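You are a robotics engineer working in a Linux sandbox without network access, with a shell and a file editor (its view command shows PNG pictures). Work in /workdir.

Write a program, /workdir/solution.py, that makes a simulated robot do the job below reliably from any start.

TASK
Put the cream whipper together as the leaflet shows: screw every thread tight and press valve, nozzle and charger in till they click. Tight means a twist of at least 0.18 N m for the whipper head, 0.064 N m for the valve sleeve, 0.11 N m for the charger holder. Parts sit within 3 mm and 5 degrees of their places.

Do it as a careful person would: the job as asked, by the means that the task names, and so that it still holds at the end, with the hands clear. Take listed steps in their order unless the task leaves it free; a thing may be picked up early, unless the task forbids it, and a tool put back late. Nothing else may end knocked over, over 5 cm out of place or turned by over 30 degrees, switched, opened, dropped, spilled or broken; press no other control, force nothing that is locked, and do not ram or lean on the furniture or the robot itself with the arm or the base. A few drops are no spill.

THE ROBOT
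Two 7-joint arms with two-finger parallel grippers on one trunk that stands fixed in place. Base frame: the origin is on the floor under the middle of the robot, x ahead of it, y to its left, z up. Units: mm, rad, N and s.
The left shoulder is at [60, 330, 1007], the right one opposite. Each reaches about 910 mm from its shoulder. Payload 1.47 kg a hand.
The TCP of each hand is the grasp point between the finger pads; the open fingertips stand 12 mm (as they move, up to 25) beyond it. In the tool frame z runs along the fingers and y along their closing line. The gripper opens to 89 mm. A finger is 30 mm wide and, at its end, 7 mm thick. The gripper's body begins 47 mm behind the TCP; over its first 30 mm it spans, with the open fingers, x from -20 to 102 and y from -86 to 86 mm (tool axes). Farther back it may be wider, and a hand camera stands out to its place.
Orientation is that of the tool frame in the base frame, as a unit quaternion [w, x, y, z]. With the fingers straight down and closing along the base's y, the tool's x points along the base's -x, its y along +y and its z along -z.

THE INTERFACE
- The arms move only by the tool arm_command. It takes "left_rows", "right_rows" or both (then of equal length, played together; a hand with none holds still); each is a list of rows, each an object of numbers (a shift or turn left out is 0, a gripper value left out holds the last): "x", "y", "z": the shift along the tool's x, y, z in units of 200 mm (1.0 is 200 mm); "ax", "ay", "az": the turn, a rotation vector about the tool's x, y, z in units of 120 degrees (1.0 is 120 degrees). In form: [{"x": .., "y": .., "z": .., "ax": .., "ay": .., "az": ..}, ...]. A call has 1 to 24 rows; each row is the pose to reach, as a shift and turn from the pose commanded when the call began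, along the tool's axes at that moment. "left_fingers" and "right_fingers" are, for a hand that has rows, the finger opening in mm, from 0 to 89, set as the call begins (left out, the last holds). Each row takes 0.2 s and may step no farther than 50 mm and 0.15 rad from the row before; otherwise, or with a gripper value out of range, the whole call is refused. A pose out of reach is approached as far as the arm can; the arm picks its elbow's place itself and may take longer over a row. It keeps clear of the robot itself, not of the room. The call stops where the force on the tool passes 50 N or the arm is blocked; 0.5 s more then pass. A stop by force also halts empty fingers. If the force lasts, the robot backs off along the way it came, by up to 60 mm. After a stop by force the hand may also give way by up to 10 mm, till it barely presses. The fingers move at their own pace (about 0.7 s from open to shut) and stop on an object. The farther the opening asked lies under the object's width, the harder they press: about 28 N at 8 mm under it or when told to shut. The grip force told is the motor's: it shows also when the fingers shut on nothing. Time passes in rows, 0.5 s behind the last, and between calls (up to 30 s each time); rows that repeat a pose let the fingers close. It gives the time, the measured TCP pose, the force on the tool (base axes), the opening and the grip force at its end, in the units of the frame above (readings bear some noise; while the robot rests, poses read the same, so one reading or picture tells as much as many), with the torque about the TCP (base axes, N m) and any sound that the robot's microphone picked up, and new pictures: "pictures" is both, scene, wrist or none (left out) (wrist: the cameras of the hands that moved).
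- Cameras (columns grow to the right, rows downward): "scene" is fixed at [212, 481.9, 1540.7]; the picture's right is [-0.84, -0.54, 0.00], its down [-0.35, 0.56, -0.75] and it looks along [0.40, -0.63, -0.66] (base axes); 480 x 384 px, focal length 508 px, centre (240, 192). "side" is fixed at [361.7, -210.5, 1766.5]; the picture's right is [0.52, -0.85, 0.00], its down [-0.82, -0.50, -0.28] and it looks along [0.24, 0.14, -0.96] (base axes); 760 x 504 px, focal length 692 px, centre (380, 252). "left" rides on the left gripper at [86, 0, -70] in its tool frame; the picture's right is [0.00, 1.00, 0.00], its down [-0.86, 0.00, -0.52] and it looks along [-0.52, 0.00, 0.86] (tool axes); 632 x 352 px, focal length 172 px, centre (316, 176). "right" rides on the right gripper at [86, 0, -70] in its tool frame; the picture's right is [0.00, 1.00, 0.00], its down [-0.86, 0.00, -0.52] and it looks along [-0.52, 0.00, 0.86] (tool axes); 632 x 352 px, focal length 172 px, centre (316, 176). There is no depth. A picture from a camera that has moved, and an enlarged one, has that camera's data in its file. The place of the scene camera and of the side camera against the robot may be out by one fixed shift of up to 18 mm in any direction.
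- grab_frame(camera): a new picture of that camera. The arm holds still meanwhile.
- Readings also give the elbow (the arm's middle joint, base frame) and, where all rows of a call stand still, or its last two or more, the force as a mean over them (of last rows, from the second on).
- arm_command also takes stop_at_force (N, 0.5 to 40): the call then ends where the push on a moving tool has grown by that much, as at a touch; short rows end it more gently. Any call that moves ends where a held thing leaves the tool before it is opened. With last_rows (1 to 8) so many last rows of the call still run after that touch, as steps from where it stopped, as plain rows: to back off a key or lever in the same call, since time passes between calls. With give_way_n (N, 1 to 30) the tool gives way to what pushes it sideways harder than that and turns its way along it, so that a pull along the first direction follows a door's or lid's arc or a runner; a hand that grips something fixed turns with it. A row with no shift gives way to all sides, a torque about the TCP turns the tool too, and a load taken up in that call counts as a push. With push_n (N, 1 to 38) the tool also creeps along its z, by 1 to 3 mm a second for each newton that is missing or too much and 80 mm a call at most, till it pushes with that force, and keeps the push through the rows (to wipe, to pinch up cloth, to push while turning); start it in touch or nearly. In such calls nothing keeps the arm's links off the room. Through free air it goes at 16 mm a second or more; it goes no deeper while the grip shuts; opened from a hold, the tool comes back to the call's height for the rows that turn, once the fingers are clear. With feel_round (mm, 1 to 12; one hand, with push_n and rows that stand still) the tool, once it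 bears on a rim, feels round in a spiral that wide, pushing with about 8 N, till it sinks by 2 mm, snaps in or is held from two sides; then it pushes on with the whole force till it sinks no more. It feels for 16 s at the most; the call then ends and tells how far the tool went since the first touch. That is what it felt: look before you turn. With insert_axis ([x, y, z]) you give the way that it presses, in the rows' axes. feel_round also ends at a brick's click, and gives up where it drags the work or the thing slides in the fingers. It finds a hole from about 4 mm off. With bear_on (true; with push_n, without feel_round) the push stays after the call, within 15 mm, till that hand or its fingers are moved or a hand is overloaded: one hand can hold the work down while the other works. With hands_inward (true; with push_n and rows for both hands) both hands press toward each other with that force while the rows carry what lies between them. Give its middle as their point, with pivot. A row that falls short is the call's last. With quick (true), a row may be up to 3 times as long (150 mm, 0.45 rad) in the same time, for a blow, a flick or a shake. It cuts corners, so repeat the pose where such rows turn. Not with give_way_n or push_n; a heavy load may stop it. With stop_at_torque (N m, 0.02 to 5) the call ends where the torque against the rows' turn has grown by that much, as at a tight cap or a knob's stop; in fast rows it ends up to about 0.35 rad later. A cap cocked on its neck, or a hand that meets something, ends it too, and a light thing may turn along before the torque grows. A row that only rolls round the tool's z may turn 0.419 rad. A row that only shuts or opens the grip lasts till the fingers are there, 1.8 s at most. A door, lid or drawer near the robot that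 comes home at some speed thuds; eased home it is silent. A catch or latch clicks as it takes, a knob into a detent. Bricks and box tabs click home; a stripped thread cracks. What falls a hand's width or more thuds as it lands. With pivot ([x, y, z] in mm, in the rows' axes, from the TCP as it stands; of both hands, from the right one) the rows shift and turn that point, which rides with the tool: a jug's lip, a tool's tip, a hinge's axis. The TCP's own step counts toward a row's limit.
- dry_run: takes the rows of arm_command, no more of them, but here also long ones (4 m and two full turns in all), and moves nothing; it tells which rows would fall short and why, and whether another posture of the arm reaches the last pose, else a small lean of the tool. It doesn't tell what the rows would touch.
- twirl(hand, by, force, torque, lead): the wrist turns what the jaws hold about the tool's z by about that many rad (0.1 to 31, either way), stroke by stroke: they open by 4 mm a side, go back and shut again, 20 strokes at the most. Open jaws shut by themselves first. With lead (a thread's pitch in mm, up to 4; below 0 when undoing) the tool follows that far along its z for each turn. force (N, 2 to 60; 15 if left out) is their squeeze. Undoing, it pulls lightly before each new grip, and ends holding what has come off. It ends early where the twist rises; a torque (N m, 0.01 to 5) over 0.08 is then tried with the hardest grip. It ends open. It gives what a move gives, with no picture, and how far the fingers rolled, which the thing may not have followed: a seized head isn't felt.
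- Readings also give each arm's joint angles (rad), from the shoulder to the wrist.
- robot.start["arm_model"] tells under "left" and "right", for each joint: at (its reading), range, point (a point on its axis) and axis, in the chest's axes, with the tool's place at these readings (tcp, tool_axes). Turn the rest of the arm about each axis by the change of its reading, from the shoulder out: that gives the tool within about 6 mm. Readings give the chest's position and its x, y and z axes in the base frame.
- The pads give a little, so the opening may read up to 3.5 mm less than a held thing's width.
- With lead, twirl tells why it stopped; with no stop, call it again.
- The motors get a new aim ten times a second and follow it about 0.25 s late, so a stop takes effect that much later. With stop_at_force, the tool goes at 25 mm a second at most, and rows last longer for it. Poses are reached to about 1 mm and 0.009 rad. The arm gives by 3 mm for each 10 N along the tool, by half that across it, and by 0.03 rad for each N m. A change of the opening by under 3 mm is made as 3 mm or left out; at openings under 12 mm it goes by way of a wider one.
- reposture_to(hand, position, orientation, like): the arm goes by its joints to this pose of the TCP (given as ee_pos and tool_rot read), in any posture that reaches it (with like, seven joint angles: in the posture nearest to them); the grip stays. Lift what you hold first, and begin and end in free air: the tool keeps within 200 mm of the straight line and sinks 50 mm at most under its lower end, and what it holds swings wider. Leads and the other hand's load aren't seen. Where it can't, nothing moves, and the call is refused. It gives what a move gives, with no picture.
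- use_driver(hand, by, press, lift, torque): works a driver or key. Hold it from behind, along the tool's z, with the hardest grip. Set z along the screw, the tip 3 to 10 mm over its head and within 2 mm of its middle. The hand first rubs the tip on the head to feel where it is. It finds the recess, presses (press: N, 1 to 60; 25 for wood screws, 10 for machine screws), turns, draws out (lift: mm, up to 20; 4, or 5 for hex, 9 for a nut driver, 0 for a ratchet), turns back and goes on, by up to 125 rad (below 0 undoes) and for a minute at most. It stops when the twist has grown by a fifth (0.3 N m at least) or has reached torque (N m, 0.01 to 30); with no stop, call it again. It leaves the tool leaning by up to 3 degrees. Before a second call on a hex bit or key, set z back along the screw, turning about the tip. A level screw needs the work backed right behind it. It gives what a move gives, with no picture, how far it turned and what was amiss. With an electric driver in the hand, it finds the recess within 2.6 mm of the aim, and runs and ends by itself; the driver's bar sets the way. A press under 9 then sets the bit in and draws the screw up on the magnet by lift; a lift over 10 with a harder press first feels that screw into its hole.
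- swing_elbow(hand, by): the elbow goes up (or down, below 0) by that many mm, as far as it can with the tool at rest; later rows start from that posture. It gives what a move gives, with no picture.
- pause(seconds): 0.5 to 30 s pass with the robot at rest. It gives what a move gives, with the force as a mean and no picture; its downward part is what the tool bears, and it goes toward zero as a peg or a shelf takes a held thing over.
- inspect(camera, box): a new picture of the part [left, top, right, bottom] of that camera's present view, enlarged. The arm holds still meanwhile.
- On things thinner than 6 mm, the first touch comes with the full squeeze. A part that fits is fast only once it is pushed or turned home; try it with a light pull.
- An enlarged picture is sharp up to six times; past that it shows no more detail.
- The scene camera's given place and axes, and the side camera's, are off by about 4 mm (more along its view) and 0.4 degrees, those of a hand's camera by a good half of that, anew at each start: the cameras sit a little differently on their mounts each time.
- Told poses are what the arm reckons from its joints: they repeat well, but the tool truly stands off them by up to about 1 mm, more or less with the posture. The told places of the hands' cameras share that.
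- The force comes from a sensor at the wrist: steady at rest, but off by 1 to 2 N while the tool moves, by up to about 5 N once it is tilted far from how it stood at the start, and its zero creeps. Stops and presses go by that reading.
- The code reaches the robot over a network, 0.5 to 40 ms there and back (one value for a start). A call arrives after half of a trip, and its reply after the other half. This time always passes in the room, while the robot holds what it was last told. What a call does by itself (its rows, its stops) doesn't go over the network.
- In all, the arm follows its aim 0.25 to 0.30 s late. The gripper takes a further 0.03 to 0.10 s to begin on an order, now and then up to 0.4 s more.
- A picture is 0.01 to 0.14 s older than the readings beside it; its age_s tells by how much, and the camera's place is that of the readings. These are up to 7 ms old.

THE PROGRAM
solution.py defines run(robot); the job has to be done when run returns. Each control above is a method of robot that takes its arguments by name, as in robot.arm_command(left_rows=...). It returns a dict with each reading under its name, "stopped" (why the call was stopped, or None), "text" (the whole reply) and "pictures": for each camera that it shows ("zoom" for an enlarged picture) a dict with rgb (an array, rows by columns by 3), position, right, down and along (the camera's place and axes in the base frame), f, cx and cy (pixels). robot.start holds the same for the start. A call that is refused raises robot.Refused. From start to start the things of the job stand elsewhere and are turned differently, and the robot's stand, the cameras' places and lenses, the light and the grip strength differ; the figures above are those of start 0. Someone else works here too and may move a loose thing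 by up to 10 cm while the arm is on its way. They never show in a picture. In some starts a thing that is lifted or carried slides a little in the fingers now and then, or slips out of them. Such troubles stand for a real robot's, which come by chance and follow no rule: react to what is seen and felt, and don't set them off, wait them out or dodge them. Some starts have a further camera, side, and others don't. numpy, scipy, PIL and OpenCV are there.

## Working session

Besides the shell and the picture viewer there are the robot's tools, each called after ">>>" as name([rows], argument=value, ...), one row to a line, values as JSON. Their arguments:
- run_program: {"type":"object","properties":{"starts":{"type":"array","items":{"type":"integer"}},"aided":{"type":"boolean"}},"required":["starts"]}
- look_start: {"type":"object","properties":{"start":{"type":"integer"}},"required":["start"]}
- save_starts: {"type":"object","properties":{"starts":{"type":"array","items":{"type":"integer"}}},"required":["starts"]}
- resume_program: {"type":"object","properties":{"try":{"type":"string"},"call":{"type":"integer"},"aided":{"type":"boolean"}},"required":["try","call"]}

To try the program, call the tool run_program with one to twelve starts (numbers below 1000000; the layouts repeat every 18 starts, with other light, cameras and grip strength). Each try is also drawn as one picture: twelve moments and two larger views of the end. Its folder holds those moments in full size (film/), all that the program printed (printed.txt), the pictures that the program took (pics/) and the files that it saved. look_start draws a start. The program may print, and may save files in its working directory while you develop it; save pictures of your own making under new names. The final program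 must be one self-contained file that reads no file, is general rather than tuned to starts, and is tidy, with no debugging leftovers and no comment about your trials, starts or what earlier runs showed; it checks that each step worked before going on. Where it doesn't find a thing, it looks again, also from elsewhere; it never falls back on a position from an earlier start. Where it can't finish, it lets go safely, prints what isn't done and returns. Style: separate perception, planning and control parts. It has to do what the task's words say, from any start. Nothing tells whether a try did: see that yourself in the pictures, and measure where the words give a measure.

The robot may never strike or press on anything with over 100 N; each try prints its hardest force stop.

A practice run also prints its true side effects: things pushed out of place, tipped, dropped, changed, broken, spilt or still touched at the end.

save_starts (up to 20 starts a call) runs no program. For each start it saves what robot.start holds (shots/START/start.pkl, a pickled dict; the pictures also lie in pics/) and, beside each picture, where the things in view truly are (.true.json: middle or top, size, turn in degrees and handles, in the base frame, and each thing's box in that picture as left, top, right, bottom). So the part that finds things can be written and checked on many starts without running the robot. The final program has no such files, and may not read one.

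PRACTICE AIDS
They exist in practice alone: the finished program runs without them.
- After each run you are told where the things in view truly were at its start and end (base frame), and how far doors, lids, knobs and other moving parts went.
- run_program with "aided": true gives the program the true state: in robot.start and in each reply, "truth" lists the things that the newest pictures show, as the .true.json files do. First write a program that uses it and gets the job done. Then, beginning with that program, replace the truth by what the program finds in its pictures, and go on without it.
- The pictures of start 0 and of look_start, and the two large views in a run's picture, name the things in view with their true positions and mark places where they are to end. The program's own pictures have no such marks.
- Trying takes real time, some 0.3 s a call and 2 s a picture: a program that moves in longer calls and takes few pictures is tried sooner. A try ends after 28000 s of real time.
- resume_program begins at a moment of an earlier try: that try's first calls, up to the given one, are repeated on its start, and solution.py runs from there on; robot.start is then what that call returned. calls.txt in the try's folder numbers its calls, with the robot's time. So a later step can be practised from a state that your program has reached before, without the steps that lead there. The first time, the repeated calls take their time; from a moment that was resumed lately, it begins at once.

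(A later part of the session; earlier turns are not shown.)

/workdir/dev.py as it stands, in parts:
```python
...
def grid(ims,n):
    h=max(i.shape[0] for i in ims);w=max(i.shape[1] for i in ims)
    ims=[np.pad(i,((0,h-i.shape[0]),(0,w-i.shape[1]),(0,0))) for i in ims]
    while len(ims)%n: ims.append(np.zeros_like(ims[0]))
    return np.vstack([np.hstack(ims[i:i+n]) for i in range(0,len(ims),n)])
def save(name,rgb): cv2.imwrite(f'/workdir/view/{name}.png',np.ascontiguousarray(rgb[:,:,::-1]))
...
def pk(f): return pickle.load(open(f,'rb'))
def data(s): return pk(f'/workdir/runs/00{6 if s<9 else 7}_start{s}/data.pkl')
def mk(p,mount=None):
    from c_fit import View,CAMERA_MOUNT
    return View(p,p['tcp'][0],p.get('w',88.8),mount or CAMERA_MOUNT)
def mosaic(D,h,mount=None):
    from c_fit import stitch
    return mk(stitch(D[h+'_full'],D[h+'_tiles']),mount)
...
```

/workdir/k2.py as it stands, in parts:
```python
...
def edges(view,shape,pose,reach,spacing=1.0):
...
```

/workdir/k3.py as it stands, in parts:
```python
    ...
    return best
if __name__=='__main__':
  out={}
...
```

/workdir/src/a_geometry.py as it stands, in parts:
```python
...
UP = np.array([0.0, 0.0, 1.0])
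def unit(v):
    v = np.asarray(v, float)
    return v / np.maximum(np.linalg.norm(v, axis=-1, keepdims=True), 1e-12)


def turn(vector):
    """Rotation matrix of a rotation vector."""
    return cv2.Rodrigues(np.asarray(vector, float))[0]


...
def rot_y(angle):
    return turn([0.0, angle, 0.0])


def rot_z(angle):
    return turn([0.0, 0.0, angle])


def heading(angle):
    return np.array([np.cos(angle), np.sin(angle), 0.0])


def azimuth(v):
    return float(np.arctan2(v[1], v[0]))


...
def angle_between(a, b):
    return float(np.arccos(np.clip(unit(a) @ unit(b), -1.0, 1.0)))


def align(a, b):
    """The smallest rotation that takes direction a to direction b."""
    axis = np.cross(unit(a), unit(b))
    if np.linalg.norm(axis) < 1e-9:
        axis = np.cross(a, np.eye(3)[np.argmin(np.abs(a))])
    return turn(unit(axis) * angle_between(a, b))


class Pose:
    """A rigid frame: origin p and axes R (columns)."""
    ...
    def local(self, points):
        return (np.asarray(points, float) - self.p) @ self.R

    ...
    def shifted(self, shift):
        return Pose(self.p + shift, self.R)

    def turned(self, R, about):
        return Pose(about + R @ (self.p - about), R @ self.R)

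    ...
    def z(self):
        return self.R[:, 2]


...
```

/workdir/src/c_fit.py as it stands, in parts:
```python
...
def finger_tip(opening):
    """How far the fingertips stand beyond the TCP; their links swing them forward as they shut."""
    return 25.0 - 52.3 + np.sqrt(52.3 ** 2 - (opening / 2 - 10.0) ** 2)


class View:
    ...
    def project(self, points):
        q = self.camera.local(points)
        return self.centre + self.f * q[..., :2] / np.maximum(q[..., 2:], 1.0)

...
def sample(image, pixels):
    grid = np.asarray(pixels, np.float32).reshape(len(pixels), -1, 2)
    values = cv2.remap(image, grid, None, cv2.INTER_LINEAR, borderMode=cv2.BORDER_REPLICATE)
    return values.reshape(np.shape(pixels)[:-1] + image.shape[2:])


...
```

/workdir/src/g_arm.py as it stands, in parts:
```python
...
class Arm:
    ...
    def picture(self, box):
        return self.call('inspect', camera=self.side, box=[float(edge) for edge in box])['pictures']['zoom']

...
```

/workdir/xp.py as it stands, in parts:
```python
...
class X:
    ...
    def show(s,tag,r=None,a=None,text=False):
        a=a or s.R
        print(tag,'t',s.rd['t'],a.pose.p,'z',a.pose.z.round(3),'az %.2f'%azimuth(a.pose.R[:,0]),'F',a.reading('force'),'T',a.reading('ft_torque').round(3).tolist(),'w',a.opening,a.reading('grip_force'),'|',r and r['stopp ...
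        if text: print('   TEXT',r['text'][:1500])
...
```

View /workdir/view/a.png

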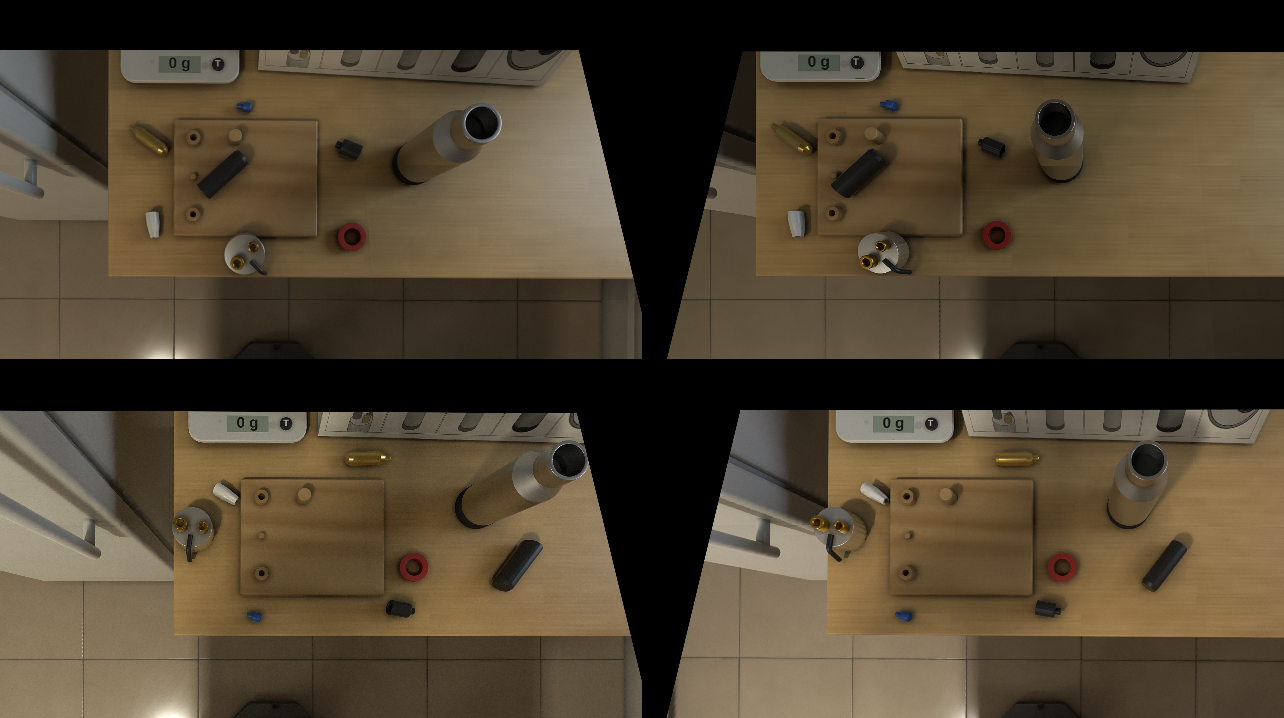

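```bash
cd /workdir; cat > c0.py <<'EOF'
from dev import *
from c_fit import *
import pickle
S={}
M={}
for s in range(18):
    D=data(s);T=D['truth']
    M[s]={'truth':T}
    for h in('left','right'):
        v=mosaic(D,h); M[s][h]=v.rgb,v.camera.p,v.camera.R,v.f,v.centre
        g=np.stack(np.meshgrid(np.arange(520,690,4.),np.arange(-300,150,4.),[780.]),-1).reshape(-1,3)
        L=sample(v.log,v.project(g)); wood=np.median(L,0)
        f=lambda L:np.stack([(L-wood)[:,0]-(L-wood)[:,1],(L-wood)[:,1]-(L-wood)[:,2],(L-wood).mean(1)],1)
        S.setdefault('wood',[]).append(f(L)); S.setdefault('woodabs',[]).append([[wood[0]-wood[1],wood[1]-wood[2],wood.mean()]])
        for n,r in dict(valve=3,sleeve=7,nozzle=4,charger=7,holder=9,seal=17,head=22).items():
            if n not in T: continue
            c=np.array(T[n]['centre'])
            if n=='head': c=c+9*heading(np.radians(T[n]['yaw']-90))+[0,0,8]
            a=np.linspace(0,6.28,24); P=c+np.stack([np.cos(a),np.sin(a),0*a],1)*r*(1 if n in('seal','head') else np.linspace(0,1,24)[:,None])
            S.setdefault(n,[]).append(f(sample(v.log,v.project(P))))
for n in S:
    A=np.vstack(S[n]); print('%8s'%n,*['%s:'%k+str(np.percentile(A[:,i],[3,15,50,85,97]).round(2)) for i,k in enumerate('abl')])
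EOF
python c0.py; python - <<'EOF'
from dev import *
ims=[]
for s in (0,2,5,8,11,14):
    D=data(s); T=D['truth']
    v=mosaic(D,'left')
    for n in ('valve','sleeve','nozzle','charger','holder','head','bottle'):
        u=v.project(np.array(T[n]['centre'])+([0,0,30] if n=='bottle' else 0)); k=300 if n=='bottle' else 150
        ims.append(cv2.resize(cv2.getRectSubPix(v.rgb,(k,k),tuple(u)),(150,150)))
save('a',grid(ims,7))
EOF
```

```text
    wood a:[-0.14 -0.04 -0.    0.03  0.07] b:[-0.29 -0.07  0.01  0.06  0.12] l:[-0.95 -0.33 -0.    0.28  0.45]
 woodabs a:[0.09 0.13 0.19 0.23 0.25] b:[0.29 0.34 0.41 0.44 0.47] l:[4.26 4.33 4.44 4.6  4.66]
   valve a:[-0.79 -0.74 -0.66 -0.48 -0.16] b:[-0.98 -0.95 -0.9  -0.78 -0.48] l:[-0.8  -0.64 -0.36 -0.16  0.18]
  sleeve a:[-0.25 -0.21 -0.18 -0.13 -0.1 ] b:[-0.43 -0.38 -0.34 -0.28 -0.24] l:[-1.39 -1.15 -0.92 -0.55 -0.16]
  nozzle a:[-0.21 -0.2  -0.18 -0.16 -0.14] b:[-0.38 -0.36 -0.33 -0.29 -0.25] l:[0.13 0.34 0.55 0.74 0.82]
 charger a:[-0.15 -0.03 -0.    0.03  0.08] b:[-0.02  0.21  0.3   0.36  0.45] l:[-0.53 -0.35 -0.22  0.01  0.61]
  holder a:[-0.26 -0.21 -0.18 -0.15 -0.12] b:[-0.44 -0.38 -0.34 -0.3  -0.26] l:[-1.19 -1.04 -0.89 -0.5  -0.12]
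    seal a:[0.4  0.71 0.83 0.91 0.98] b:[-0.31 -0.27 -0.21 -0.12  0.03] l:[-1.07 -0.75 -0.5  -0.26 -0.03]
    head a:[-0.23 -0.18 -0.13  0.05  0.16] b:[-0.39 -0.34 -0.27  0.3   0.84] l:[-1.2  -0.6  -0.04  0.23  0.63]
```

View /workdir/view/a.png

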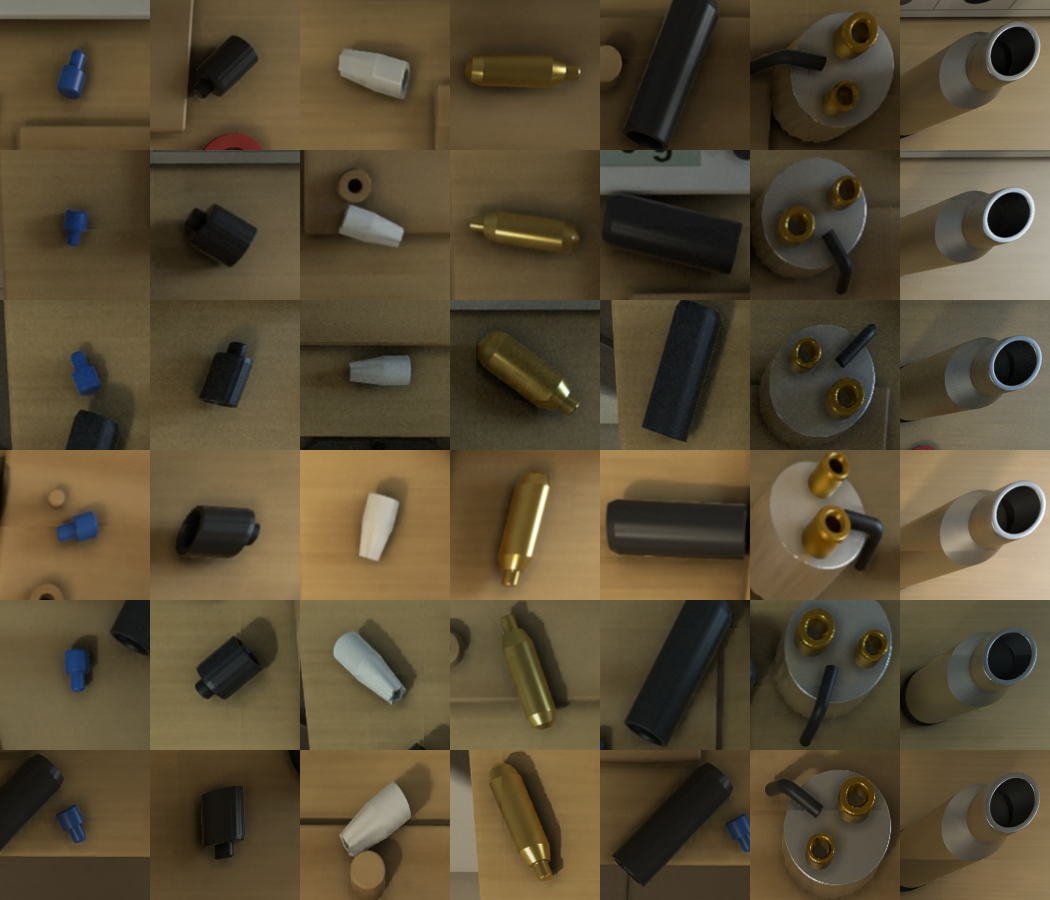

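```bash
cd /workdir; python - <<'EOF'
from dev import *
from c_fit import *
ims=[]
for s in (0,8):
    D=data(s)
    for p in D['right_fingers'][:2]:
        v=mk(p); im=(255*(v.rgb/255.)**0.5).astype(np.uint8).copy()
        half=v.opening/2; tip=finger_tip(v.opening)
        for sg in(1,-1):
            for a,b in [((15,0,0),(15,6.5,0)),((15,0,0),(-15,0,0)),((15,6.5,0),(15,6.5,-40)),((15,0,0),(15,0,-40))]:
                P=v.tool((np.array([a,b])+[0,half,tip])*[1,sg,1]); u=v.project(P)
                for t in np.linspace(0,1,12): cv2.circle(im,tuple(np.round(u[0]*t+u[1]*(1-t)).astype(int)),1,(0,255,0),-1)
        ims.append(im)
    T=D['right_tiles']; w=D['right_full']
    g=[]
    for tile in T:
        k=w['f']/tile['f']; left,top=w['cx']-k*tile['cx'],w['cy']-k*tile['cy']
        same=cv2.getRectSubPix(w['rgb'],(int(k*632),int(k*352)),(left+k*316-.5,top+k*176-.5)); g.append(same.mean((0,1))/tile['rgb'].mean((0,1)))
    g=np.array(g); print((g/g[:,1:2])[:,[0,2]].T, g[:,1])
save('a',grid(ims,2))
print(pk('cal.pkl'))
EOF
```

```text
[[1.   1.   1.   1.   1.   1.   1.   1.   1.  ]
 [1.   1.   1.   1.01 1.01 1.   1.   1.   1.  ]] [1.   0.95 0.92 1.05 1.08 1.04 1.07 1.01 1.  ]
[[1. 1. 1. 1. 1. 1. 1. 1. 1.]
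 [1. 1. 1. 1. 1. 1. 1. 1. 1.]] [0.96 0.93 0.92 0.97 0.93 1.01 0.94 0.96 0.89]
{(0, 'right'): array([ 0.74, -1.64,  1.1 , -0.7 , -0.36, -0.09]), (0, 'left'): array([ 1.71,  2.43, -3.92, -0.56,  0.27, -0.85]), (1, 'right'): array([ 3.16, -0.97, -8.05, -1.2 , -0.78,  0.16]), (2, 'right'): array([ 1.35, -1.09, -5.  , -0.62, -1.1 ,  1.06]), (4, 'right'): array([-2.6 ,  1.28, -4.88, -0.82,  0.47, -0.05]), (5, 'right'): array([-0.82,  1.12,  0.1 , -0.91, -0.63,  0.83]), (6, 'right'): array([-1.78, -0.13, -2.01,  0.06,  0.1 , -0.62]), (8, 'right'): array([-0.1 , -0.56, -0.5 , -1.9 , -0.28,  0.06]), (9, 'right'): array([ 0.9 , -1.99, -5.42, -0.37, -0.32, -0.2 ]), (9, 'left'): array([ 3.07,  1.01, -4.44,  0.12, -0.99,  0.48]), (11, 'right'): array([ 0.79,  2.86, -1.5 , -0.62, -0.66,  0.88]), (11, 'left'): array([-0.56, -0.46,  2.85, -0.55, -0.69,  0.6 ]), (13, 'right'): array([ 0.04,  0.37, -6.86, -0.52, -1.11, -0.51]), (15, 'right'): array([-0.35,  4.27, -2.65,  1.13, -2.42, -0.  ]), (16, 'left'): array([-0.12,  2.54,  4.75,  0.69, -1.08, -1.25]), (17, 'right'): array([ 4.15,  0.85, -6.63, -0.53, -4.08,  2.33])}
```

View /workdir/view/a.png

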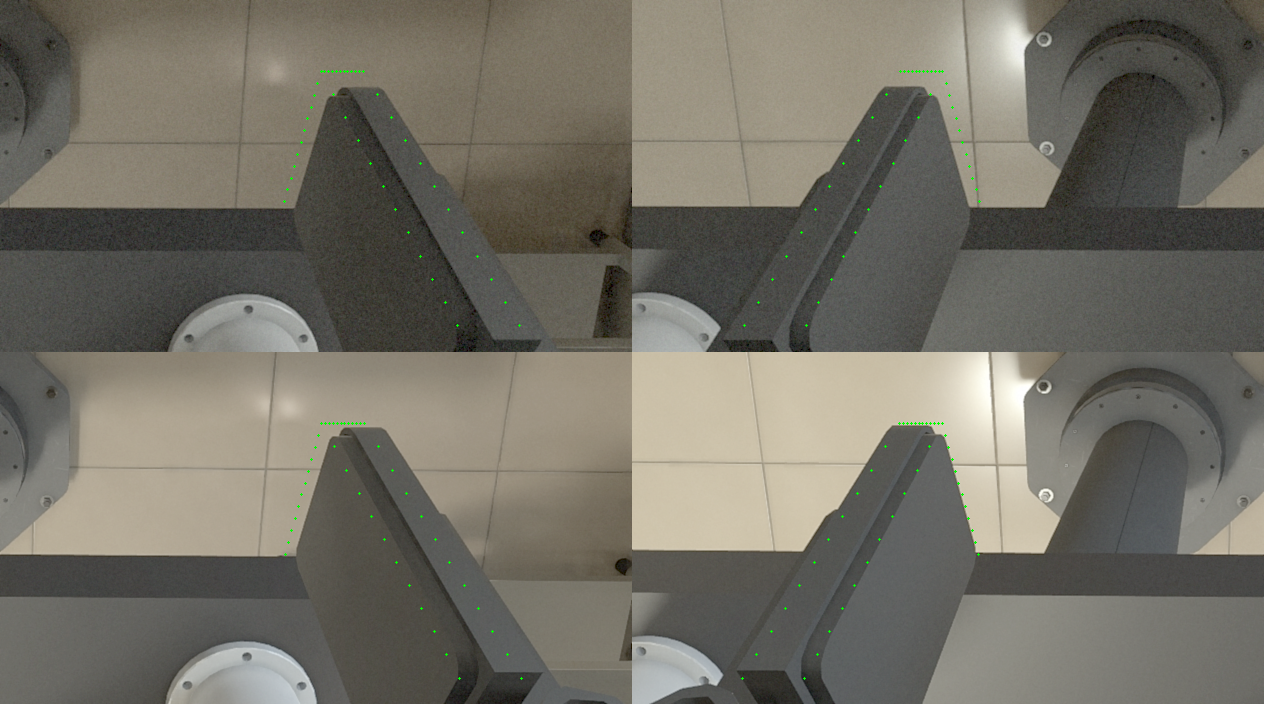

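```bash
cd /workdir; cat > src/b_shapes.py <<'EOF'
from a_geometry import *
# ---8<---
# ============================================================================ shapes

Outline = namedtuple('Outline', 'points tangents outward crease colour')


class Lathe:
    """A body of revolution given by (height, radius) rings; creases are further rings that show."""

    def __init__(self, colour, rings, origin=(0, 0, 0), axis=UP, creases=()):
        self.colour, self.creases = colour, creases
        self.heights, self.radii = np.array(rings, float).T
        self.frame = Pose(origin, align(UP, np.asarray(axis, float)))

    def distance(self, points):
        q = self.frame.local(points)
        radial = np.hypot(q[..., 0], q[..., 1]) - np.interp(q[..., 2], self.heights, self.radii)
        axial = np.maximum(self.heights[0] - q[..., 2], q[..., 2] - self.heights[-1])
        outside = np.hypot(np.maximum(radial, 0), np.maximum(axial, 0))
        return outside + np.minimum(np.maximum(radial, axial), 0)

    def surface(self, spacing):
        heights = np.union1d(self.heights, np.arange(self.heights[0], self.heights[-1], spacing))
        rings = list(zip(heights, np.interp(heights, self.heights, self.radii)))
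        rings += [(self.heights[end], radius) for end in (0, -1) for radius in np.arange(0, self.radii[end], spacing)]
        return self.frame(np.vstack([radius * circle(radius, spacing) + height * UP for height, radius in rings]))

    def curves(self, eye, spacing):
        """Rows of point, tangent, outward direction and crease flag for all that may show as an edge."""
        eye, rows = self.frame.local(eye), []
        rings = [(h, r, 0) for h, r in zip(self.heights, self.radii)] + [(h, r, 1) for h, r in self.creases]
        for height, radius, is_crease in rings:
            out = circle(radius, spacing)
            rows.append(np.c_[radius * out + height * UP, np.cross(UP, out), out, np.full(len(out), is_crease)])
        for h0, h1, r0, r1 in zip(self.heights, self.heights[1:], self.radii, self.radii[1:]):
            cosine = (r0 + (r1 - r0) / (h1 - h0) * (eye[2] - h0)) / max(np.hypot(eye[0], eye[1]), 1e-6)
            if h1 - h0 >= 0.9 * spacing and abs(cosine) < 1:
                for sign in (1, -1):
                    out = heading(azimuth(eye) + sign * np.arccos(cosine))
                    rows.append(segment(r0 * out + h0 * UP, r1 * out + h1 * UP, out, spacing, False))
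        rows, R = np.vstack(rows), self.frame.R
        return np.c_[self.frame(rows[:, :3]), rows[:, 3:6] @ R.T, rows[:, 6:9] @ R.T, rows[:, 9]]


class Block:
    """A box along its frame's axes."""

    def __init__(self, colour, corner, opposite):
        self.colour = colour
        self.centre, self.half = np.add(corner, opposite) / 2, np.abs(np.subtract(corner, opposite)) / 2

    def distance(self, points):
        q = np.abs(points - self.centre) - self.half
        return np.linalg.norm(np.maximum(q, 0), axis=-1) + np.minimum(q.max(axis=-1), 0)

    def surface(self, spacing):
        steps = [np.linspace(-1, 1, int(2 * half / spacing) + 2) for half in self.half]
        grid = np.stack(np.meshgrid(*steps), -1).reshape(-1, 3)
        return self.centre + self.half * grid[np.abs(grid).max(axis=1) == 1]

    def curves(self, eye, spacing):
        rows = []
        for axis in range(3):
            for signs in ((1, 1), (1, -1), (-1, 1), (-1, -1)):
                out, along = np.insert(signs, axis, 0), self.half * np.eye(3)[axis]
                middle = self.centre + self.half * out
                rows.append(segment(middle - along, middle + along, unit(out), spacing, False))
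        return np.vstack(rows)


def circle(radius, spacing):
    angle = np.linspace(0, 2 * np.pi, max(8, int(2 * np.pi * radius / spacing)), endpoint=False)
    return np.c_[np.cos(angle), np.sin(angle), 0 * angle]


def segment(start, end, outward, spacing, is_crease):
    count = max(1, int(np.linalg.norm(end - start) / spacing))
    points = start + (np.arange(count)[:, None] + 0.5) / count * (end - start)
    return np.c_[points, np.tile(np.r_[unit(end - start), outward, is_crease], (count, 1))]


def rod(colour, start, end, radius):
    span = np.subtract(end, start)
    return Lathe(colour, [(0, radius), (np.linalg.norm(span), radius)], start, unit(span))


class Shape:
    """A rigid thing made of solids. Distances are negative inside."""

    RAY = np.geomspace(0.4, 120.0, 26)[:, None]

    def __init__(self, name, *solids):
        self.name, self.solids = name, solids

    def distance(self, points):
        return np.min([solid.distance(points) for solid in self.solids], axis=0)

    def surface(self, spacing):
        return np.vstack([solid.surface(spacing) for solid in self.solids])

    def hides(self, points, eye):
        """Which points have the thing between them and the eye, all in the thing's frame."""
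        return self.distance(points[:, None] + self.RAY * unit(eye - points)[:, None]).min(axis=1) < -0.06

    def outline(self, pose, eye, spacing):
        """The edges seen from an eye; their outward directions are square to the line of sight."""
        eye, found = pose.local(eye), []
        for solid in self.solids:
            rows = solid.curves(eye, spacing)
            points, crease, sight = rows[:, :3], rows[:, 9] > 0, unit(eye - rows[:, :3])
            grazing = solid.distance(points[:, None] - self.RAY * sight[:, None]).min(axis=1) > -0.06
            normal = unit(np.cross(rows[:, 3:6], sight))
            probe = solid.distance(points + 0.3 * normal) - solid.distance(points - 0.3 * normal)
            side = np.where(crease | (np.abs(probe) < 0.02), np.sum(normal * rows[:, 6:9], axis=1), probe)
            rows[:, 6:9] = normal * np.where(side < 0, -1.0, 1.0)[:, None]
            rows = rows[crease | grazing]
            rows = rows[~self.hides(rows[:, :3], eye)]
            found.append(np.c_[rows, np.full(len(rows), COLOURS.index(solid.colour))])
        rows = np.vstack(found)
        return Outline(pose(rows[:, :3]), rows[:, 3:6] @ pose.R.T, rows[:, 6:9] @ pose.R.T,
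                       rows[:, 9] > 0, rows[:, 10].astype(int))


class Part(Shape):
    """A part of the whipper: on the whipper its z axis points up, and its origin is at its lower end."""

    def __init__(self, name, *solids):
        super().__init__(name, *solids)
        self.colour = solids[0].colour
        self.length, self.radius = float(solids[0].heights[-1]), float(solids[0].radii.max())
        self.middle = 0.5 * self.length * UP
        self.skin = self.surface(3.0)


COLOURS = ('red', 'blue', 'gold', 'black', 'white', 'steel', 'wood')
VALVE_BOSS = np.array([-16.0, 0.0, 40.0])
CHARGER_BOSS = np.array([15.0, 0.0, 40.0])

BOTTLE = Part('bottle', Lathe('steel', [(0, 31), (100, 30.7), (118, 21), (135, 21)],
                              creases=[(135, 17), (10, 31), (100, 30.7), (135, 21)]))
SEAL = Part('seal', Lathe('red', [(0, 16.3), (7, 16.5), (7.01, 21), (10, 21)], creases=[(10, 12.5)]))
HEAD = Part('head', Lathe('steel', [(0, 28), (28, 27.7)], creases=[(28, 27.7)]),
            Lathe('gold', [(-12, 7), (-0.8, 7), (0, 6.3)], VALVE_BOSS),
            Lathe('gold', [(-12, 9), (-0.8, 9), (0, 8.3)], CHARGER_BOSS),
            rod('black', (0, 12, 31), (0, 33, 33), 3.2), rod('black', (0, 35, 30), (0, 45, 10), 3.2))
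VALVE = Part('valve', Lathe('blue', [(0, 3), (1.3, 4), (10, 4), (10.01, 6.8), (21, 6.8), (22, 6)]))
SLEEVE = Part('sleeve', Lathe('black', [(0, 11), (25, 11), (28, 10.3), (28.01, 5), (35, 5), (36, 4.2)]))
NOZZLE = Part('nozzle', Lathe('white', [(0, 9), (16, 9), (36, 5.8)]))
CHARGER = Part('charger', Lathe('gold', [(0, 3.6), (0.7, 4.25), (8, 4.25), (8.01, 6), (16, 9), (56, 9),
                                         (62, 7), (65, 2.5)]))
HOLDER = Part('holder', Lathe('black', [(0, 13.3), (70, 13.3), (75, 11)]))
PARTS = (BOTTLE, SEAL, HEAD, VALVE, SLEEVE, NOZZLE, CHARGER, HOLDER)
EOF
sed -i '1i from collections import namedtuple\n' src/a_geometry.py
cat > src/c_fit.py <<'EOF'
from b_shapes import *
# ---8<---
# ============================================================================ perception: pictures and model fitting

CAMERA_MOUNT = Pose([85.5, 0.0, -69.45], rot_y(-np.radians(31.12)) @ rot_z(np.pi / 2))
FRAME_SIZE = np.array([632.0, 352.0])
FOCAL_LENGTH = 172.0
TABLE = 780.0


def finger_tip(opening):
    """How far the fingertips stand beyond the TCP; their links swing them forward as they shut."""
    return 25.0 - 52.3 + np.sqrt(52.3 ** 2 - (opening / 2 - 10.0) ** 2)


def ramp(value, low, high):
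    return np.clip((value - low) / (high - low), 0.0, 1.0)


def sample(image, pixels):
    grid = np.asarray(pixels, np.float32).reshape(len(pixels), -1, 2)
    values = cv2.remap(image, grid, None, cv2.INTER_LINEAR, borderMode=cv2.BORDER_REPLICATE)
    return values.reshape(np.shape(pixels)[:-1] + image.shape[2:])


def tones(rgb):
    """Log red/green, log green/blue and log brightness: shadows change only the last."""
    log = np.log(cv2.GaussianBlur(rgb.astype(np.float32), (0, 0), 0.9) + 3.0)
    return np.stack([log[..., 0] - log[..., 1], log[..., 1] - log[..., 2], log.mean(axis=-1)], -1)


def likeness(tone):
    """How well tones, taken against the table's wood, match each of COLOURS (last axis)."""
    warm, yellow, bright = np.moveaxis(tone, -1, 0)
    red, blue = ramp(warm, 0.2, 0.6), ramp(-warm - yellow, 0.75, 1.25)
    gold = ramp(yellow, 0.07, 0.3) * (1 - red)
    grey = ramp(-warm - yellow, 0.12, 0.42) * (1 - blue)
    wood = (1 - red) * (1 - blue) * (1 - gold) * (1 - grey)
    return np.stack([red, blue, gold, grey * ramp(-bright, -0.1, 0.5), grey * ramp(bright, -0.3, 0.3),
                     grey * ramp(bright, -1.0, -0.5), wood], -1)


class View:
    """A picture from a hand camera, with the tool's pose and the opening at that moment."""

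    def __init__(self, picture, tcp, opening, mount, wood):
        axes = np.stack([picture[key] for key in ('right', 'down', 'along')], 1)
        self.tool = Pose(tcp, Rotation.from_matrix(axes).as_matrix() @ CAMERA_MOUNT.R.T)
        self.opening = opening
        self.camera = self.tool * mount
        self.f = float(picture['f'])
        self.centre = np.array([picture['cx'], picture['cy']], float) - 0.5
        self.rgb = np.asarray(picture['rgb'])
        self.tone = tones(self.rgb)
        self.wood = self._table_tone() if wood is None else wood
        self.tone[..., :2] -= self.wood
        self.tone[..., 2] -= self._lighting()

    def _table_tone(self):
        ahead = level_grid((620.0, -80.0), (80.0, 240.0), 4.0, TABLE)
        return np.median(sample(self.tone, self.project(ahead))[..., :2], axis=(0, 1))

    def _lighting(self):
        """The brightness that wood has around each pixel."""
        small = self.tone[::8, ::8]
        weight = (np.hypot(small[..., 0], small[..., 1]) < 0.13).astype(np.float32)
        usual = np.median(small[..., 2][weight > 0]) if weight.mean() > 0.05 else np.median(small[..., 2])
        total, share = (cv2.GaussianBlur(image, (0, 0), 9) for image in (weight * small[..., 2], weight))
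        return cv2.resize((total + 0.03 * usual) / (share + 0.03), self.tone.shape[1::-1])

    def project(self, points):
        q = self.camera.local(points)
        return self.centre + self.f * q[..., :2] / np.maximum(q[..., 2:], 1.0)

    def tone_at(self, points):
        return sample(self.tone, self.project(points))

    def sees(self, points):
        """Which points lie in the picture and not behind the camera's own gripper."""
        pixels, size = self.project(points), np.array(self.tone.shape[1::-1])
        seen = np.all((pixels > 3) & (pixels < size - 4), axis=-1)
        eye, half, tip = self.tool.local(self.camera.p), self.opening / 2, finger_tip(self.opening)
        sight = self.tool.local(points) - eye
        boxes = [((-15, half + 0.5, tip - 42), (15, half + 7, tip + 0.5)),
                 ((-9, half + 1, tip - 45), (9, half + 13, tip - 8)),
                 ((-17, half - 4, tip - 80), (17, half + 45, tip - 39)), ((-40, -1, -160), (22, 56, -45))]
        for corner, opposite in boxes:
            for side in ([1, 1, 1], [1, -1, 1]):
                a, b = ((np.multiply(end, side) - eye) / (sight + 1e-9) for end in (corner, opposite))
                enter, leave = np.minimum(a, b).max(axis=-1), np.maximum(a, b).min(axis=-1)
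                seen &= (enter >= leave) | (enter <= 0) | (enter >= 1)
        return seen


def level_grid(centre, half_size, spacing, height):
    """Points of a level rectangle; rows run along x, columns along y."""
    xs, ys = (c + np.arange(-half, half + 1e-6, spacing) for c, half in zip(centre, half_size))
    return np.stack(np.broadcast_arrays(xs[:, None], ys[None], height), -1)


def stitch(whole, tiles):
    """Join enlarged tiles into one picture, evening out their exposures against the whole frame."""
    corners = np.array([[-tile['cx'], -tile['cy']] for tile in tiles])
    origin = corners.min(0)
    height, width = tiles[0]['rgb'].shape[:2]
    places = np.round(corners - origin).astype(int)
    rgb = np.zeros((places[:, 1].max() + height, places[:, 0].max() + width, 3), np.float32)
    filled = np.zeros(rgb.shape[:2], bool)
    for tile, (u, v) in zip(tiles, places):
        k = whole['f'] / tile['f']
        left, top = whole['cx'] - k * tile['cx'], whole['cy'] - k * tile['cy']
        same = cv2.getRectSubPix(whole['rgb'], (int(k * width), int(k * height)),
                                 (left + k * width / 2 - 0.5, top + k * height / 2 - 0.5))
        rgb[v:v + height, u:u + width] = tile['rgb'] * same.mean() / max(tile['rgb'].mean(), 1.0)
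        filled[v:v + height, u:u + width] = True
    rgb[~filled] = cv2.dilate(rgb, np.ones((5, 5)))[~filled]
    return dict(tiles[0], rgb=np.clip(rgb, 0, 255).astype(np.uint8), cx=-origin[0], cy=-origin[1])


def visible(outline, view, blockers=()):
    """The piece of an outline that a view shows; blockers are (shape, pose) pairs that may hide it."""
    keep = view.sees(outline.points)
    for shape, pose in blockers:
        keep &= ~shape.hides(pose.local(outline.points), pose.local(view.camera.p))
    return Outline(*(column[keep] for column in outline))


def edge_strengths(view, outline, offsets):
    """For each outline point, how much like its edge the picture looks at each outward offset (mm)."""
    pixel = np.linalg.norm(outline.points - view.camera.p, axis=1)[:, None, None] / view.f
    width = np.maximum(1.3 * pixel, 0.25) * outline.outward[:, None]
    places = outline.points[:, None] + offsets[:, None] * outline.outward[:, None]
    inner, outer = (np.mean([view.tone_at(places + side * width + shift * outline.tangents[:, None])
                             for shift in (-0.7, 0.0, 0.7)], axis=0) for side in (-1, 1))
    step = np.linalg.norm((inner - outer) / (0.25, 0.3, 0.7), axis=-1)
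    own = np.take_along_axis(likeness(inner) - likeness(outer), outline.colour[:, None, None], -1)[..., 0]
    own = np.where(outline.crease[:, None], np.abs(own), own)
    return step * (0.6 + np.clip(own, -0.4, 0.6))


def settle(outlines, views, centre, reach, slack, drift):
    """The small motion (shift, turn about centre) that best lays outlines on the pictures' edges.

    slack holds the motion's expected spread, a 6 x 6 matrix of its columns; drift is the motion made so far.
    """
    offsets = np.linspace(-reach, reach, 41)
    strength = np.vstack([edge_strengths(view, outline, offsets) for view, outline in zip(views, outlines)])
    before, middle, after = strength[:, :-2], strength[:, 1:-1], strength[:, 2:]
    peaks = np.where((middle >= before) & (middle > after), np.tanh(middle / 0.8), 0.0)
    places = offsets[1:-1] + 0.025 * reach * (after - before) / np.maximum(2 * middle - before - after, 1e-6)
    lever = np.vstack([np.c_[o.outward, np.cross(o.points - centre, o.outward)] for o in outlines])
    stiffness, motion, rows = np.linalg.inv(slack @ slack.T), np.zeros(6), np.arange(len(lever))
    for spread in reach * np.array([1.0, 0.7, 0.5, 0.35, 0.25, 0.2]):
        appeal = peaks / (1 + ((places - (lever @ motion)[:, None]) / spread) ** 2)
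        best = appeal.argmax(axis=1)
        weight = appeal[rows, best] ** 2 / (spread + 0.3) ** 2
        motion = np.linalg.solve(lever.T * weight @ lever + stiffness,
                                 lever.T * weight @ places[rows, best] - stiffness @ drift)
    return motion


def spread(shift, tilt, axes=np.eye(3)):
    """Slack for a fit: spreads of shift (mm) and turn (rad) along the given axes."""
    return np.kron(np.eye(2), axes) * np.r_[np.broadcast_to(shift, 3), np.broadcast_to(tilt, 3)]


def fit(shape, pose, views, reaches, slack, blockers=(), spacing=1.5):
    """Refine a pose so that the shape's edges lie on the pictures' edges."""
    drift, middle = np.zeros(6), getattr(shape, 'middle', np.zeros(3))
    for reach in reaches:
        pairs = [(visible(shape.outline(pose, view.camera.p, spacing), view, blockers), view) for view in views]
        pairs = [(outline, view) for outline, view in pairs if len(outline.points) > 3]
        if not pairs:
            break
        motion = settle(*zip(*pairs), pose(middle), reach, slack, drift)
        pose, drift = pose.turned(turn(motion[3:]), pose(middle)).shifted(motion[:3]), drift + motion
    return pose


def support(shape, pose, views, blockers=(), spacing=1.5):
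    """From 0 to 1: how well the pictures bear out the shape's edges and colours at a pose."""
    marks, count = [], 0
    for view in views:
        whole = shape.outline(pose, view.camera.p, spacing)
        outline = visible(whole, view, blockers)
        if len(outline.points) > 3:
            count += len(whole.points)
            edge = np.tanh(edge_strengths(view, outline, np.linspace(-0.6, 0.6, 5)).max(axis=1) / 0.8)
            within = likeness(view.tone_at(outline.points - 1.8 * outline.outward))
            own = np.where(outline.crease, 1.0, within[np.arange(len(edge)), outline.colour])
            marks.append(edge * (0.3 + 0.7 * own))
    marks = np.concatenate(marks) if marks else np.zeros(1)
    return float(marks.sum() / max(len(marks), 0.5 * count, 1.0))
EOF
python - <<'EOF'
import re
s=open('/workdir/dev.py').read()
s=s.replace("""def mk(p,mount=None):
    from c_fit import View,CAMERA_MOUNT
    return View(p,p['tcp'][0],p.get('w',88.8),mount or CAMERA_MOUNT)""","""def mk(p,mount=None,wood=None):
    from c_fit import View,CAMERA_MOUNT
    return View(p,p['tcp'][0],p.get('w',88.8),mount or CAMERA_MOUNT,wood)""")
s+='''
def draw(v,items,centre=None,size=None,out=None,gamma=0.7):
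    """items: (shape,pose[,colour])"""
    from c_fit import visible
    k=1 if size is None else out/size
    im=(255*(v.rgb/255.)**gamma).astype(np.uint8); o=np.zeros(2)
    if centre is not None:
        u=v.project(np.asarray(centre,float)); o=u-size/2
        im=cv2.warpAffine(im,np.array([[k,0,-o[0]*k],[0,k,-o[1]*k]]),(out,out),flags=cv2.INTER_CUBIC)
    im=np.ascontiguousarray(im)
    for it in items:
        ol=it[0] if len(it)==1 else visible(it[0].outline(it[1],v.camera.p,2.0),v)
        for u in (v.project(ol.points)-o)*k: cv2.circle(im,(int(round(u[0]*4)),int(round(u[1]*4))),3,it[2] if len(it)>2 else (0,255,0),-1,cv2.LINE_AA,2)
    return im
def txt(im,t,y=11): cv2.putText(im,t,(2,y),0,0.4,(255,255,0),1,cv2.LINE_AA); return im
'''
open('/workdir/dev.py','w').write(s)
EOF
cat > c1.py <<'EOF'
# fit lying parts from truth with brute force yaw; nominal mounts
from dev import *
from c_fit import *
import time
ims=[]
for s in (0,2,5,11):
    D=data(s);T=D['truth']; V=[mosaic(D,h) for h in('left','right')]
    for P in (VALVE,SLEEVE,NOZZLE,CHARGER,HOLDER):
        c=np.array(T[P.name]['centre']); res=[]; t0=time.time()
        for yaw in np.arange(0,6.28,0.524):
            R=align(UP,heading(yaw)); p=fit(P,Pose(c-R@P.middle,R),V,(6,4,2),spread(10,0.4),spacing=2.5)
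            res.append((support(P,p,V),p))
        res.sort(key=lambda r:-r[0]); sc,p=res[0]; p=fit(P,p,V,(2,1.5),spread(10,0.4))
        other=max(r[0] for r in res if r[1].z@p.z<0)
        print(s,P.name,'%.2f %.2f'%(sc,other),p(P.middle)-c,'tilt %.0f'%np.degrees(angle_between(p.z,UP)),T[P.name]['tilt'],'%.1fs'%(time.time()-t0))
        ims+=[draw(v,[(P,p)],c,(P.length+25)*1.7,126) for v in V]
save('a',grid(ims,10))
EOF
python c1.py
```

```text
0 valve 0.88 0.62 [0.81 0.39 0.37] tilt 97 90 0.2s
0 sleeve 0.50 0.36 [-0.26  3.56 -6.69] tilt 90 90 0.3s
0 nozzle 0.90 0.65 [0.48 0.02 3.12] tilt 88 90 0.2s
0 charger 0.60 0.52 [ 0.08  2.67 -2.41] tilt 90 90 0.3s
0 holder 0.70 0.66 [ 1.15  2.4  -0.89] tilt 90 90 0.3s
2 valve 0.92 0.66 [-2.7   0.59 -5.15] tilt 95 90 0.2s
2 sleeve 0.51 0.40 [  0.48   0.72 -11.05] tilt 84 90 0.3s
2 nozzle 0.92 0.67 [-2.22  0.64 -4.07] tilt 93 90 0.2s
2 charger 0.71 0.54 [-2.56  0.9  -7.6 ] tilt 84 90 0.3s
2 holder 0.59 0.59 [-0.    1.37 -8.13] tilt 91 90 0.3s
5 valve 0.84 0.64 [ 1.29 -5.69  4.99] tilt 90 90 0.2s
5 sleeve 0.54 0.39 [ 2.75 -2.61 -1.74] tilt 90 90 0.3s
5 nozzle 0.92 0.65 [ 3.14 -2.59  1.66] tilt 89 90 0.2s
5 charger 0.71 0.66 [ 3.17 -5.24 -8.61] tilt 86 90 0.3s
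5 holder 0.61 0.60 [ 2.07 -3.44  2.86] tilt 93 90 0.3s
11 valve 0.84 0.53 [ 2.44 -1.44  1.6 ] tilt 86 90 0.2s
11 sleeve 0.55 0.50 [ 2.32  0.82 -1.55] tilt 88 90 0.3s
11 nozzle 0.83 0.61 [ 3.72  2.57 -2.89] tilt 96 90 0.2s
11 charger 0.77 0.64 [ 3.55 -0.47 -0.36] tilt 87 90 0.3s
11 holder 0.59 0.57 [ 1.86 -2.46  4.13] tilt 91 90 0.3s
```

View /workdir/view/a.png

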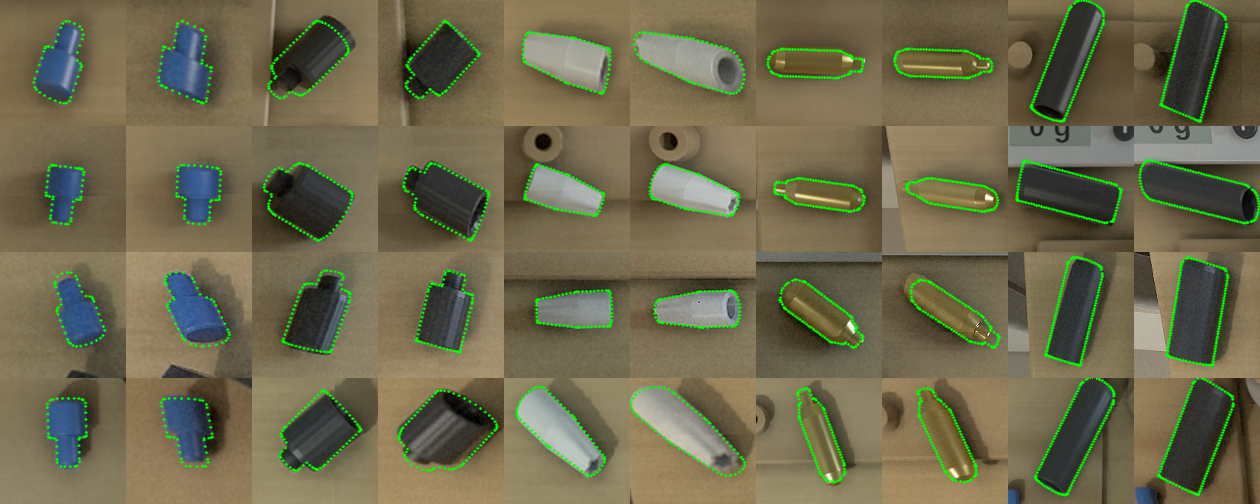

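```bash
cd /workdir; cat > c2.py <<'EOF'
# reference mounts from truth
from dev import *
from c_fit import *
import pickle
out={}
for s in range(18):
    D=data(s);T=D['truth']; V={h:mosaic(D,h) for h in('left','right')}; poses={}
    for P in (VALVE,NOZZLE,SEAL,CHARGER):
        if P.name not in T: continue
        c=np.array(T[P.name]['centre']); res=[]
        for yaw in np.arange(0,6.28,0.524):
            R=align(UP,heading(yaw)) if P is not SEAL else turn(heading(yaw)*np.radians(T['seal']['tilt'])); p=fit(P,Pose(c-R@P.middle,R),list(V.values()),(6,4,2),spread(10,0.4),spacing=2.5)
            res.append((support(P,p,list(V.values())),p))
        sc,p=max(res,key=lambda r:r[0]); poses[P.name]=(P,Pose(c-p.R@P.middle,p.R))
    for h in V:
        obs=[]
        todo=[(V[h],n) for n in poses]+[(mk(p,None,V[h].wood),D[h+'_target']) for p in D[h+'_cal']]
        for v,n in todo:
            P,p=poses[n]; c=p(P.middle)
            if not v.sees(c[None])[0]: continue
            q=fit(P,p,[v],(6,4,2,1.5),spread([10,10,0.5],0.02,align(UP,c-v.camera.p)))
            if support(P,q,[v])>0.6: obs.append((v.tool.local(c),unit(v.camera.local(q(P.middle)))))
        X=np.array([o[0] for o in obs]);U=np.array([o[1] for o in obs])
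        def res(x):
            m=CAMERA_MOUNT*Pose(x[:3],turn(np.radians(x[3:]))); q=m.local(X)
            return np.r_[(q-U*np.sum(q*U,1,keepdims=True)).ravel()/0.5,x[:3]/6,x[3:]/0.3]
        r=least_squares(res,np.zeros(6),loss='soft_l1'); out[s,h]=r.x
        print(s,h,len(obs),r.x,'rms %.2f'%(0.5*np.sqrt(np.mean(r.fun[:-6]**2)*1.5)))
pickle.dump(out,open('ref.pkl','wb')); A=np.array(list(out.values())); print(A.mean(0),A.std(0))
EOF
python c2.py | tail -14
cat > c3.py <<'EOF'
from dev import *
from c_fit import *
ref=pk('ref.pkl')
def finger(opening,side,d):
    half,tip=opening/2,finger_tip(opening); m=[1,side,1]
    return [Block('black',np.multiply((-d[0],half+d[1],tip-38),m),np.multiply((d[0],half+d[2],tip+d[3]),m))]
ims=[]
for s in (1,3,8,9):
  for h in ('right','left'):
    D=data(s); x=ref[s,h]; m=CAMERA_MOUNT*Pose(x[:3],turn(np.radians(x[3:])))
    p=D[h+'_fingers'][s%2]; v=mk(p,m,np.array([.2,.45])); sg=1-2*(s%2)
    F=Shape('f',*finger(v.opening,sg,(15,0,6.5,0)))
    ims.append(draw(v,[(F,v.tool)],v.tool([5,sg*47,2]),230,315,0.5))
save('a',grid(ims,4))
EOF
python c3.py
```

```text
11 right 11 [-0.4   3.07 -1.06 -0.11  0.07  0.03] rms 0.59
12 left 6 [-0.45  3.73  0.08  0.08 -0.1   0.01] rms 0.31
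12 right 8 [ 0.22 -1.    0.72 -0.24 -0.06 -0.21] rms 0.29
13 left 11 [ 0.    2.03 -2.47  0.3   0.16  0.04] rms 0.54
13 right 10 [ 0.82  0.04 -2.58  0.13 -0.51 -0.39] rms 0.90
14 left 10 [ 2.65  1.31  0.6   0.06 -0.11 -0.23] rms 0.55
14 right 10 [-0.69  0.38  1.72  0.11 -0.05  0.03] rms 0.33
15 left 11 [-1.2  -2.89  4.94 -0.24  0.26  0.01] rms 0.75
15 right 11 [-3.1   2.   -0.41 -0.   -0.09 -0.11] rms 0.30
16 left 10 [-0.42  0.17  6.6  -0.19 -0.21 -0.41] rms 0.96
16 right 9 [ 1.15 -1.21 -4.13 -0.19  0.19 -0.3 ] rms 0.50
17 left 11 [-0.52  1.78  0.19 -0.22  0.12 -0.03] rms 0.31
17 right 11 [-0.09  0.85 -3.1   0.04 -0.17 -0.04] rms 0.36
[-0.08  0.29 -0.67 -0.01 -0.02 -0.1 ] [1.49 1.68 2.95 0.17 0.19 0.21]
```

View /workdir/view/a.png

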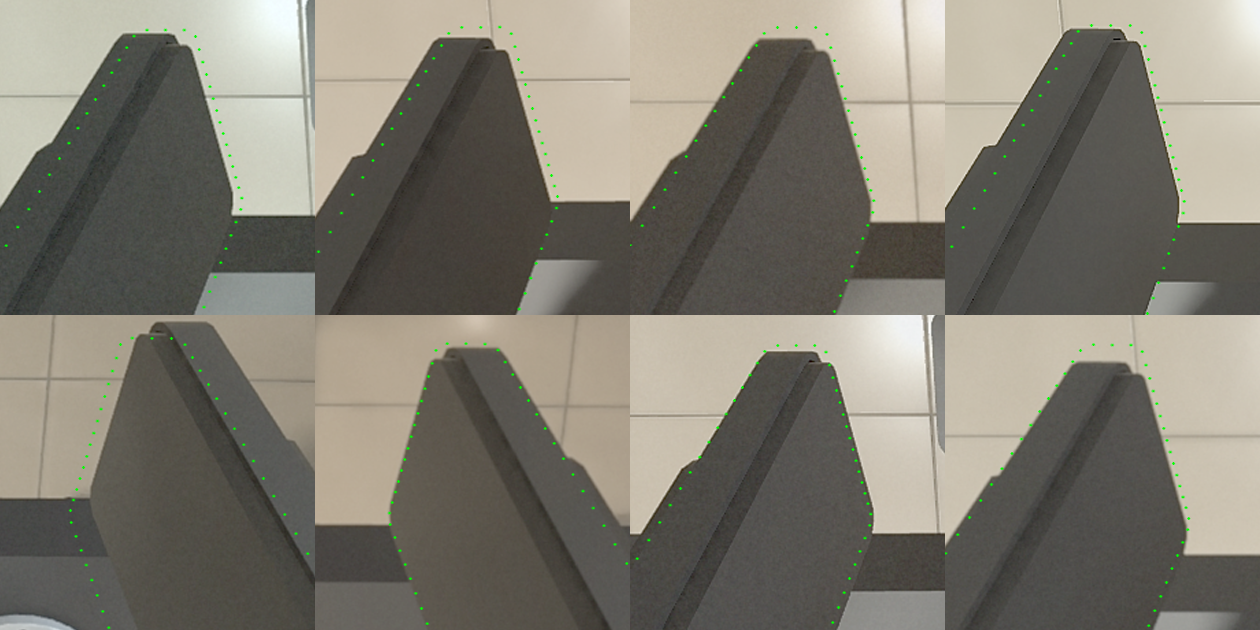

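```bash
cd /workdir; cat > c3.py <<'EOF'
from dev import *
from c_fit import *
ref=pk('ref.pkl')
def finger_outline(view,side,d):
    half,tip=view.opening/2,finger_tip(view.opening)
    E=[((15,3,d[0]),(15,6,d[0]),(0,0,1),0.5),((11,d[1],-1),(-11,d[1],-1),(0,-1,0),2),((15,d[2],-2),(15,d[2],-18),(0,1,0),2)]
    rows=np.vstack([segment(*((np.add(e,(0,half,tip)))*[1,side,1] for e in (a,b)),np.multiply(o,[1,side,1]),sp,False) for a,b,o,sp in E])
    P,Tn,O=view.tool(rows[:,:3]),rows[:,3:6]@view.tool.R.T,rows[:,6:9]@view.tool.R.T
    N=unit(np.cross(Tn,P-view.camera.p)); N*=np.sign(np.sum(N*O,1))[:,None]
    return Outline(P,Tn,N,rows[:,9]>0,np.full(len(P),3))
def cal(pics,wood,d):
    m=CAMERA_MOUNT
    for reach in(7,4,2,1):
        V=[mk(p,m,wood) for p in pics]
        O=[finger_outline(v,sg,d) for v,sg in zip(V,(1,-1))]
        mo=settle(O,V,V[0].camera.p,reach,spread(10,1e-5),np.zeros(6))
        m=m.shifted(-V[0].tool.R.T@mo[:3])
    return m,V,O
if __name__=='__main__':
  A=[];ims=[];R=[]
  for s in range(18):
    D=data(s)
    for h in ('right','left'):
        x=ref[s,h]; m,V,O=cal(D[h+'_fingers'][:2],np.array([.2,.45]),(-0.3,0.5,7))
        e=CAMERA_MOUNT.local(m.p); A.append(np.r_[e,x]);
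        off=np.linspace(-1,1,41); r=[off[edge_strengths(v,o,off).argmax(1)] for v,o in zip(V,O)]
        R.append([np.median(k[a:b]) for k in r for a,b in((0,6),(6,17),(17,25))])
        if s in(1,8,9,12) : ims.append(draw(V[s%2],[(O[s%2],)],V[0].tool([5,(1-2*(s%2))*47,2]),230,315,0.5))
  A=np.array(A); print(A[:,:3].mean(0),A[:,:3].std(0)); d=A[:,:3]-A[:,3:6]; print('diff',np.median(d,0),d.std(0)); print(d.T.round(1)); print(np.median(R,0),np.std(R,0))
  save('a',grid(ims,4))
EOF
python c3.py
```

```text
[-0.18  1.14 -0.61] [1.34 1.49 2.76]
diff [-0.13  0.77  0.02] [0.83 1.08 1.08]
[[ 1.  -0.6  0.6 -0.8 -1.1 -0.3  0.5  0.3  1.1 -0.5 -0.3 -0.1 -0.1  0.7
   0.6 -1.9 -1.5  0.4 -1.1 -0.9 -0.2  0.2  0.7 -1.4  0.4 -0.5 -1.4  0.3
  -0.1 -0.5  0.9  0.9  1.3 -0.5 -0.6  0.9]
 [-0.4  2.4  1.4  0.7  1.7 -0.3  0.4  1.6 -0.3  0.9  1.9  1.7  1.   0.9
   0.5  0.4  3.4  0.7  0.8 -0.8 -0.8  2.7  0.5  1.4  0.2 -0.2  0.4 -1.
   1.   0.3 -0.8  2.8  0.4  2.5  1.1  1.4]
 [ 1.2 -0.  -0.4  1.6 -0.6  1.1 -0.3  0.3  2.2  1.7  0.1 -0.1 -0.1  0.2
  -0.2 -2.6 -1.1 -1.8 -1.2  0.5 -0.3  0.5  1.3 -1.2 -0.7 -0.1  0.8  0.4
   1.4  0.2  1.2 -2.1  0.7 -1.  -0.6  1. ]]
[-1.    0.05  0.1  -1.    0.05  0.1 ] [0.43 0.08 0.29 0.29 0.3  0.15]
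```

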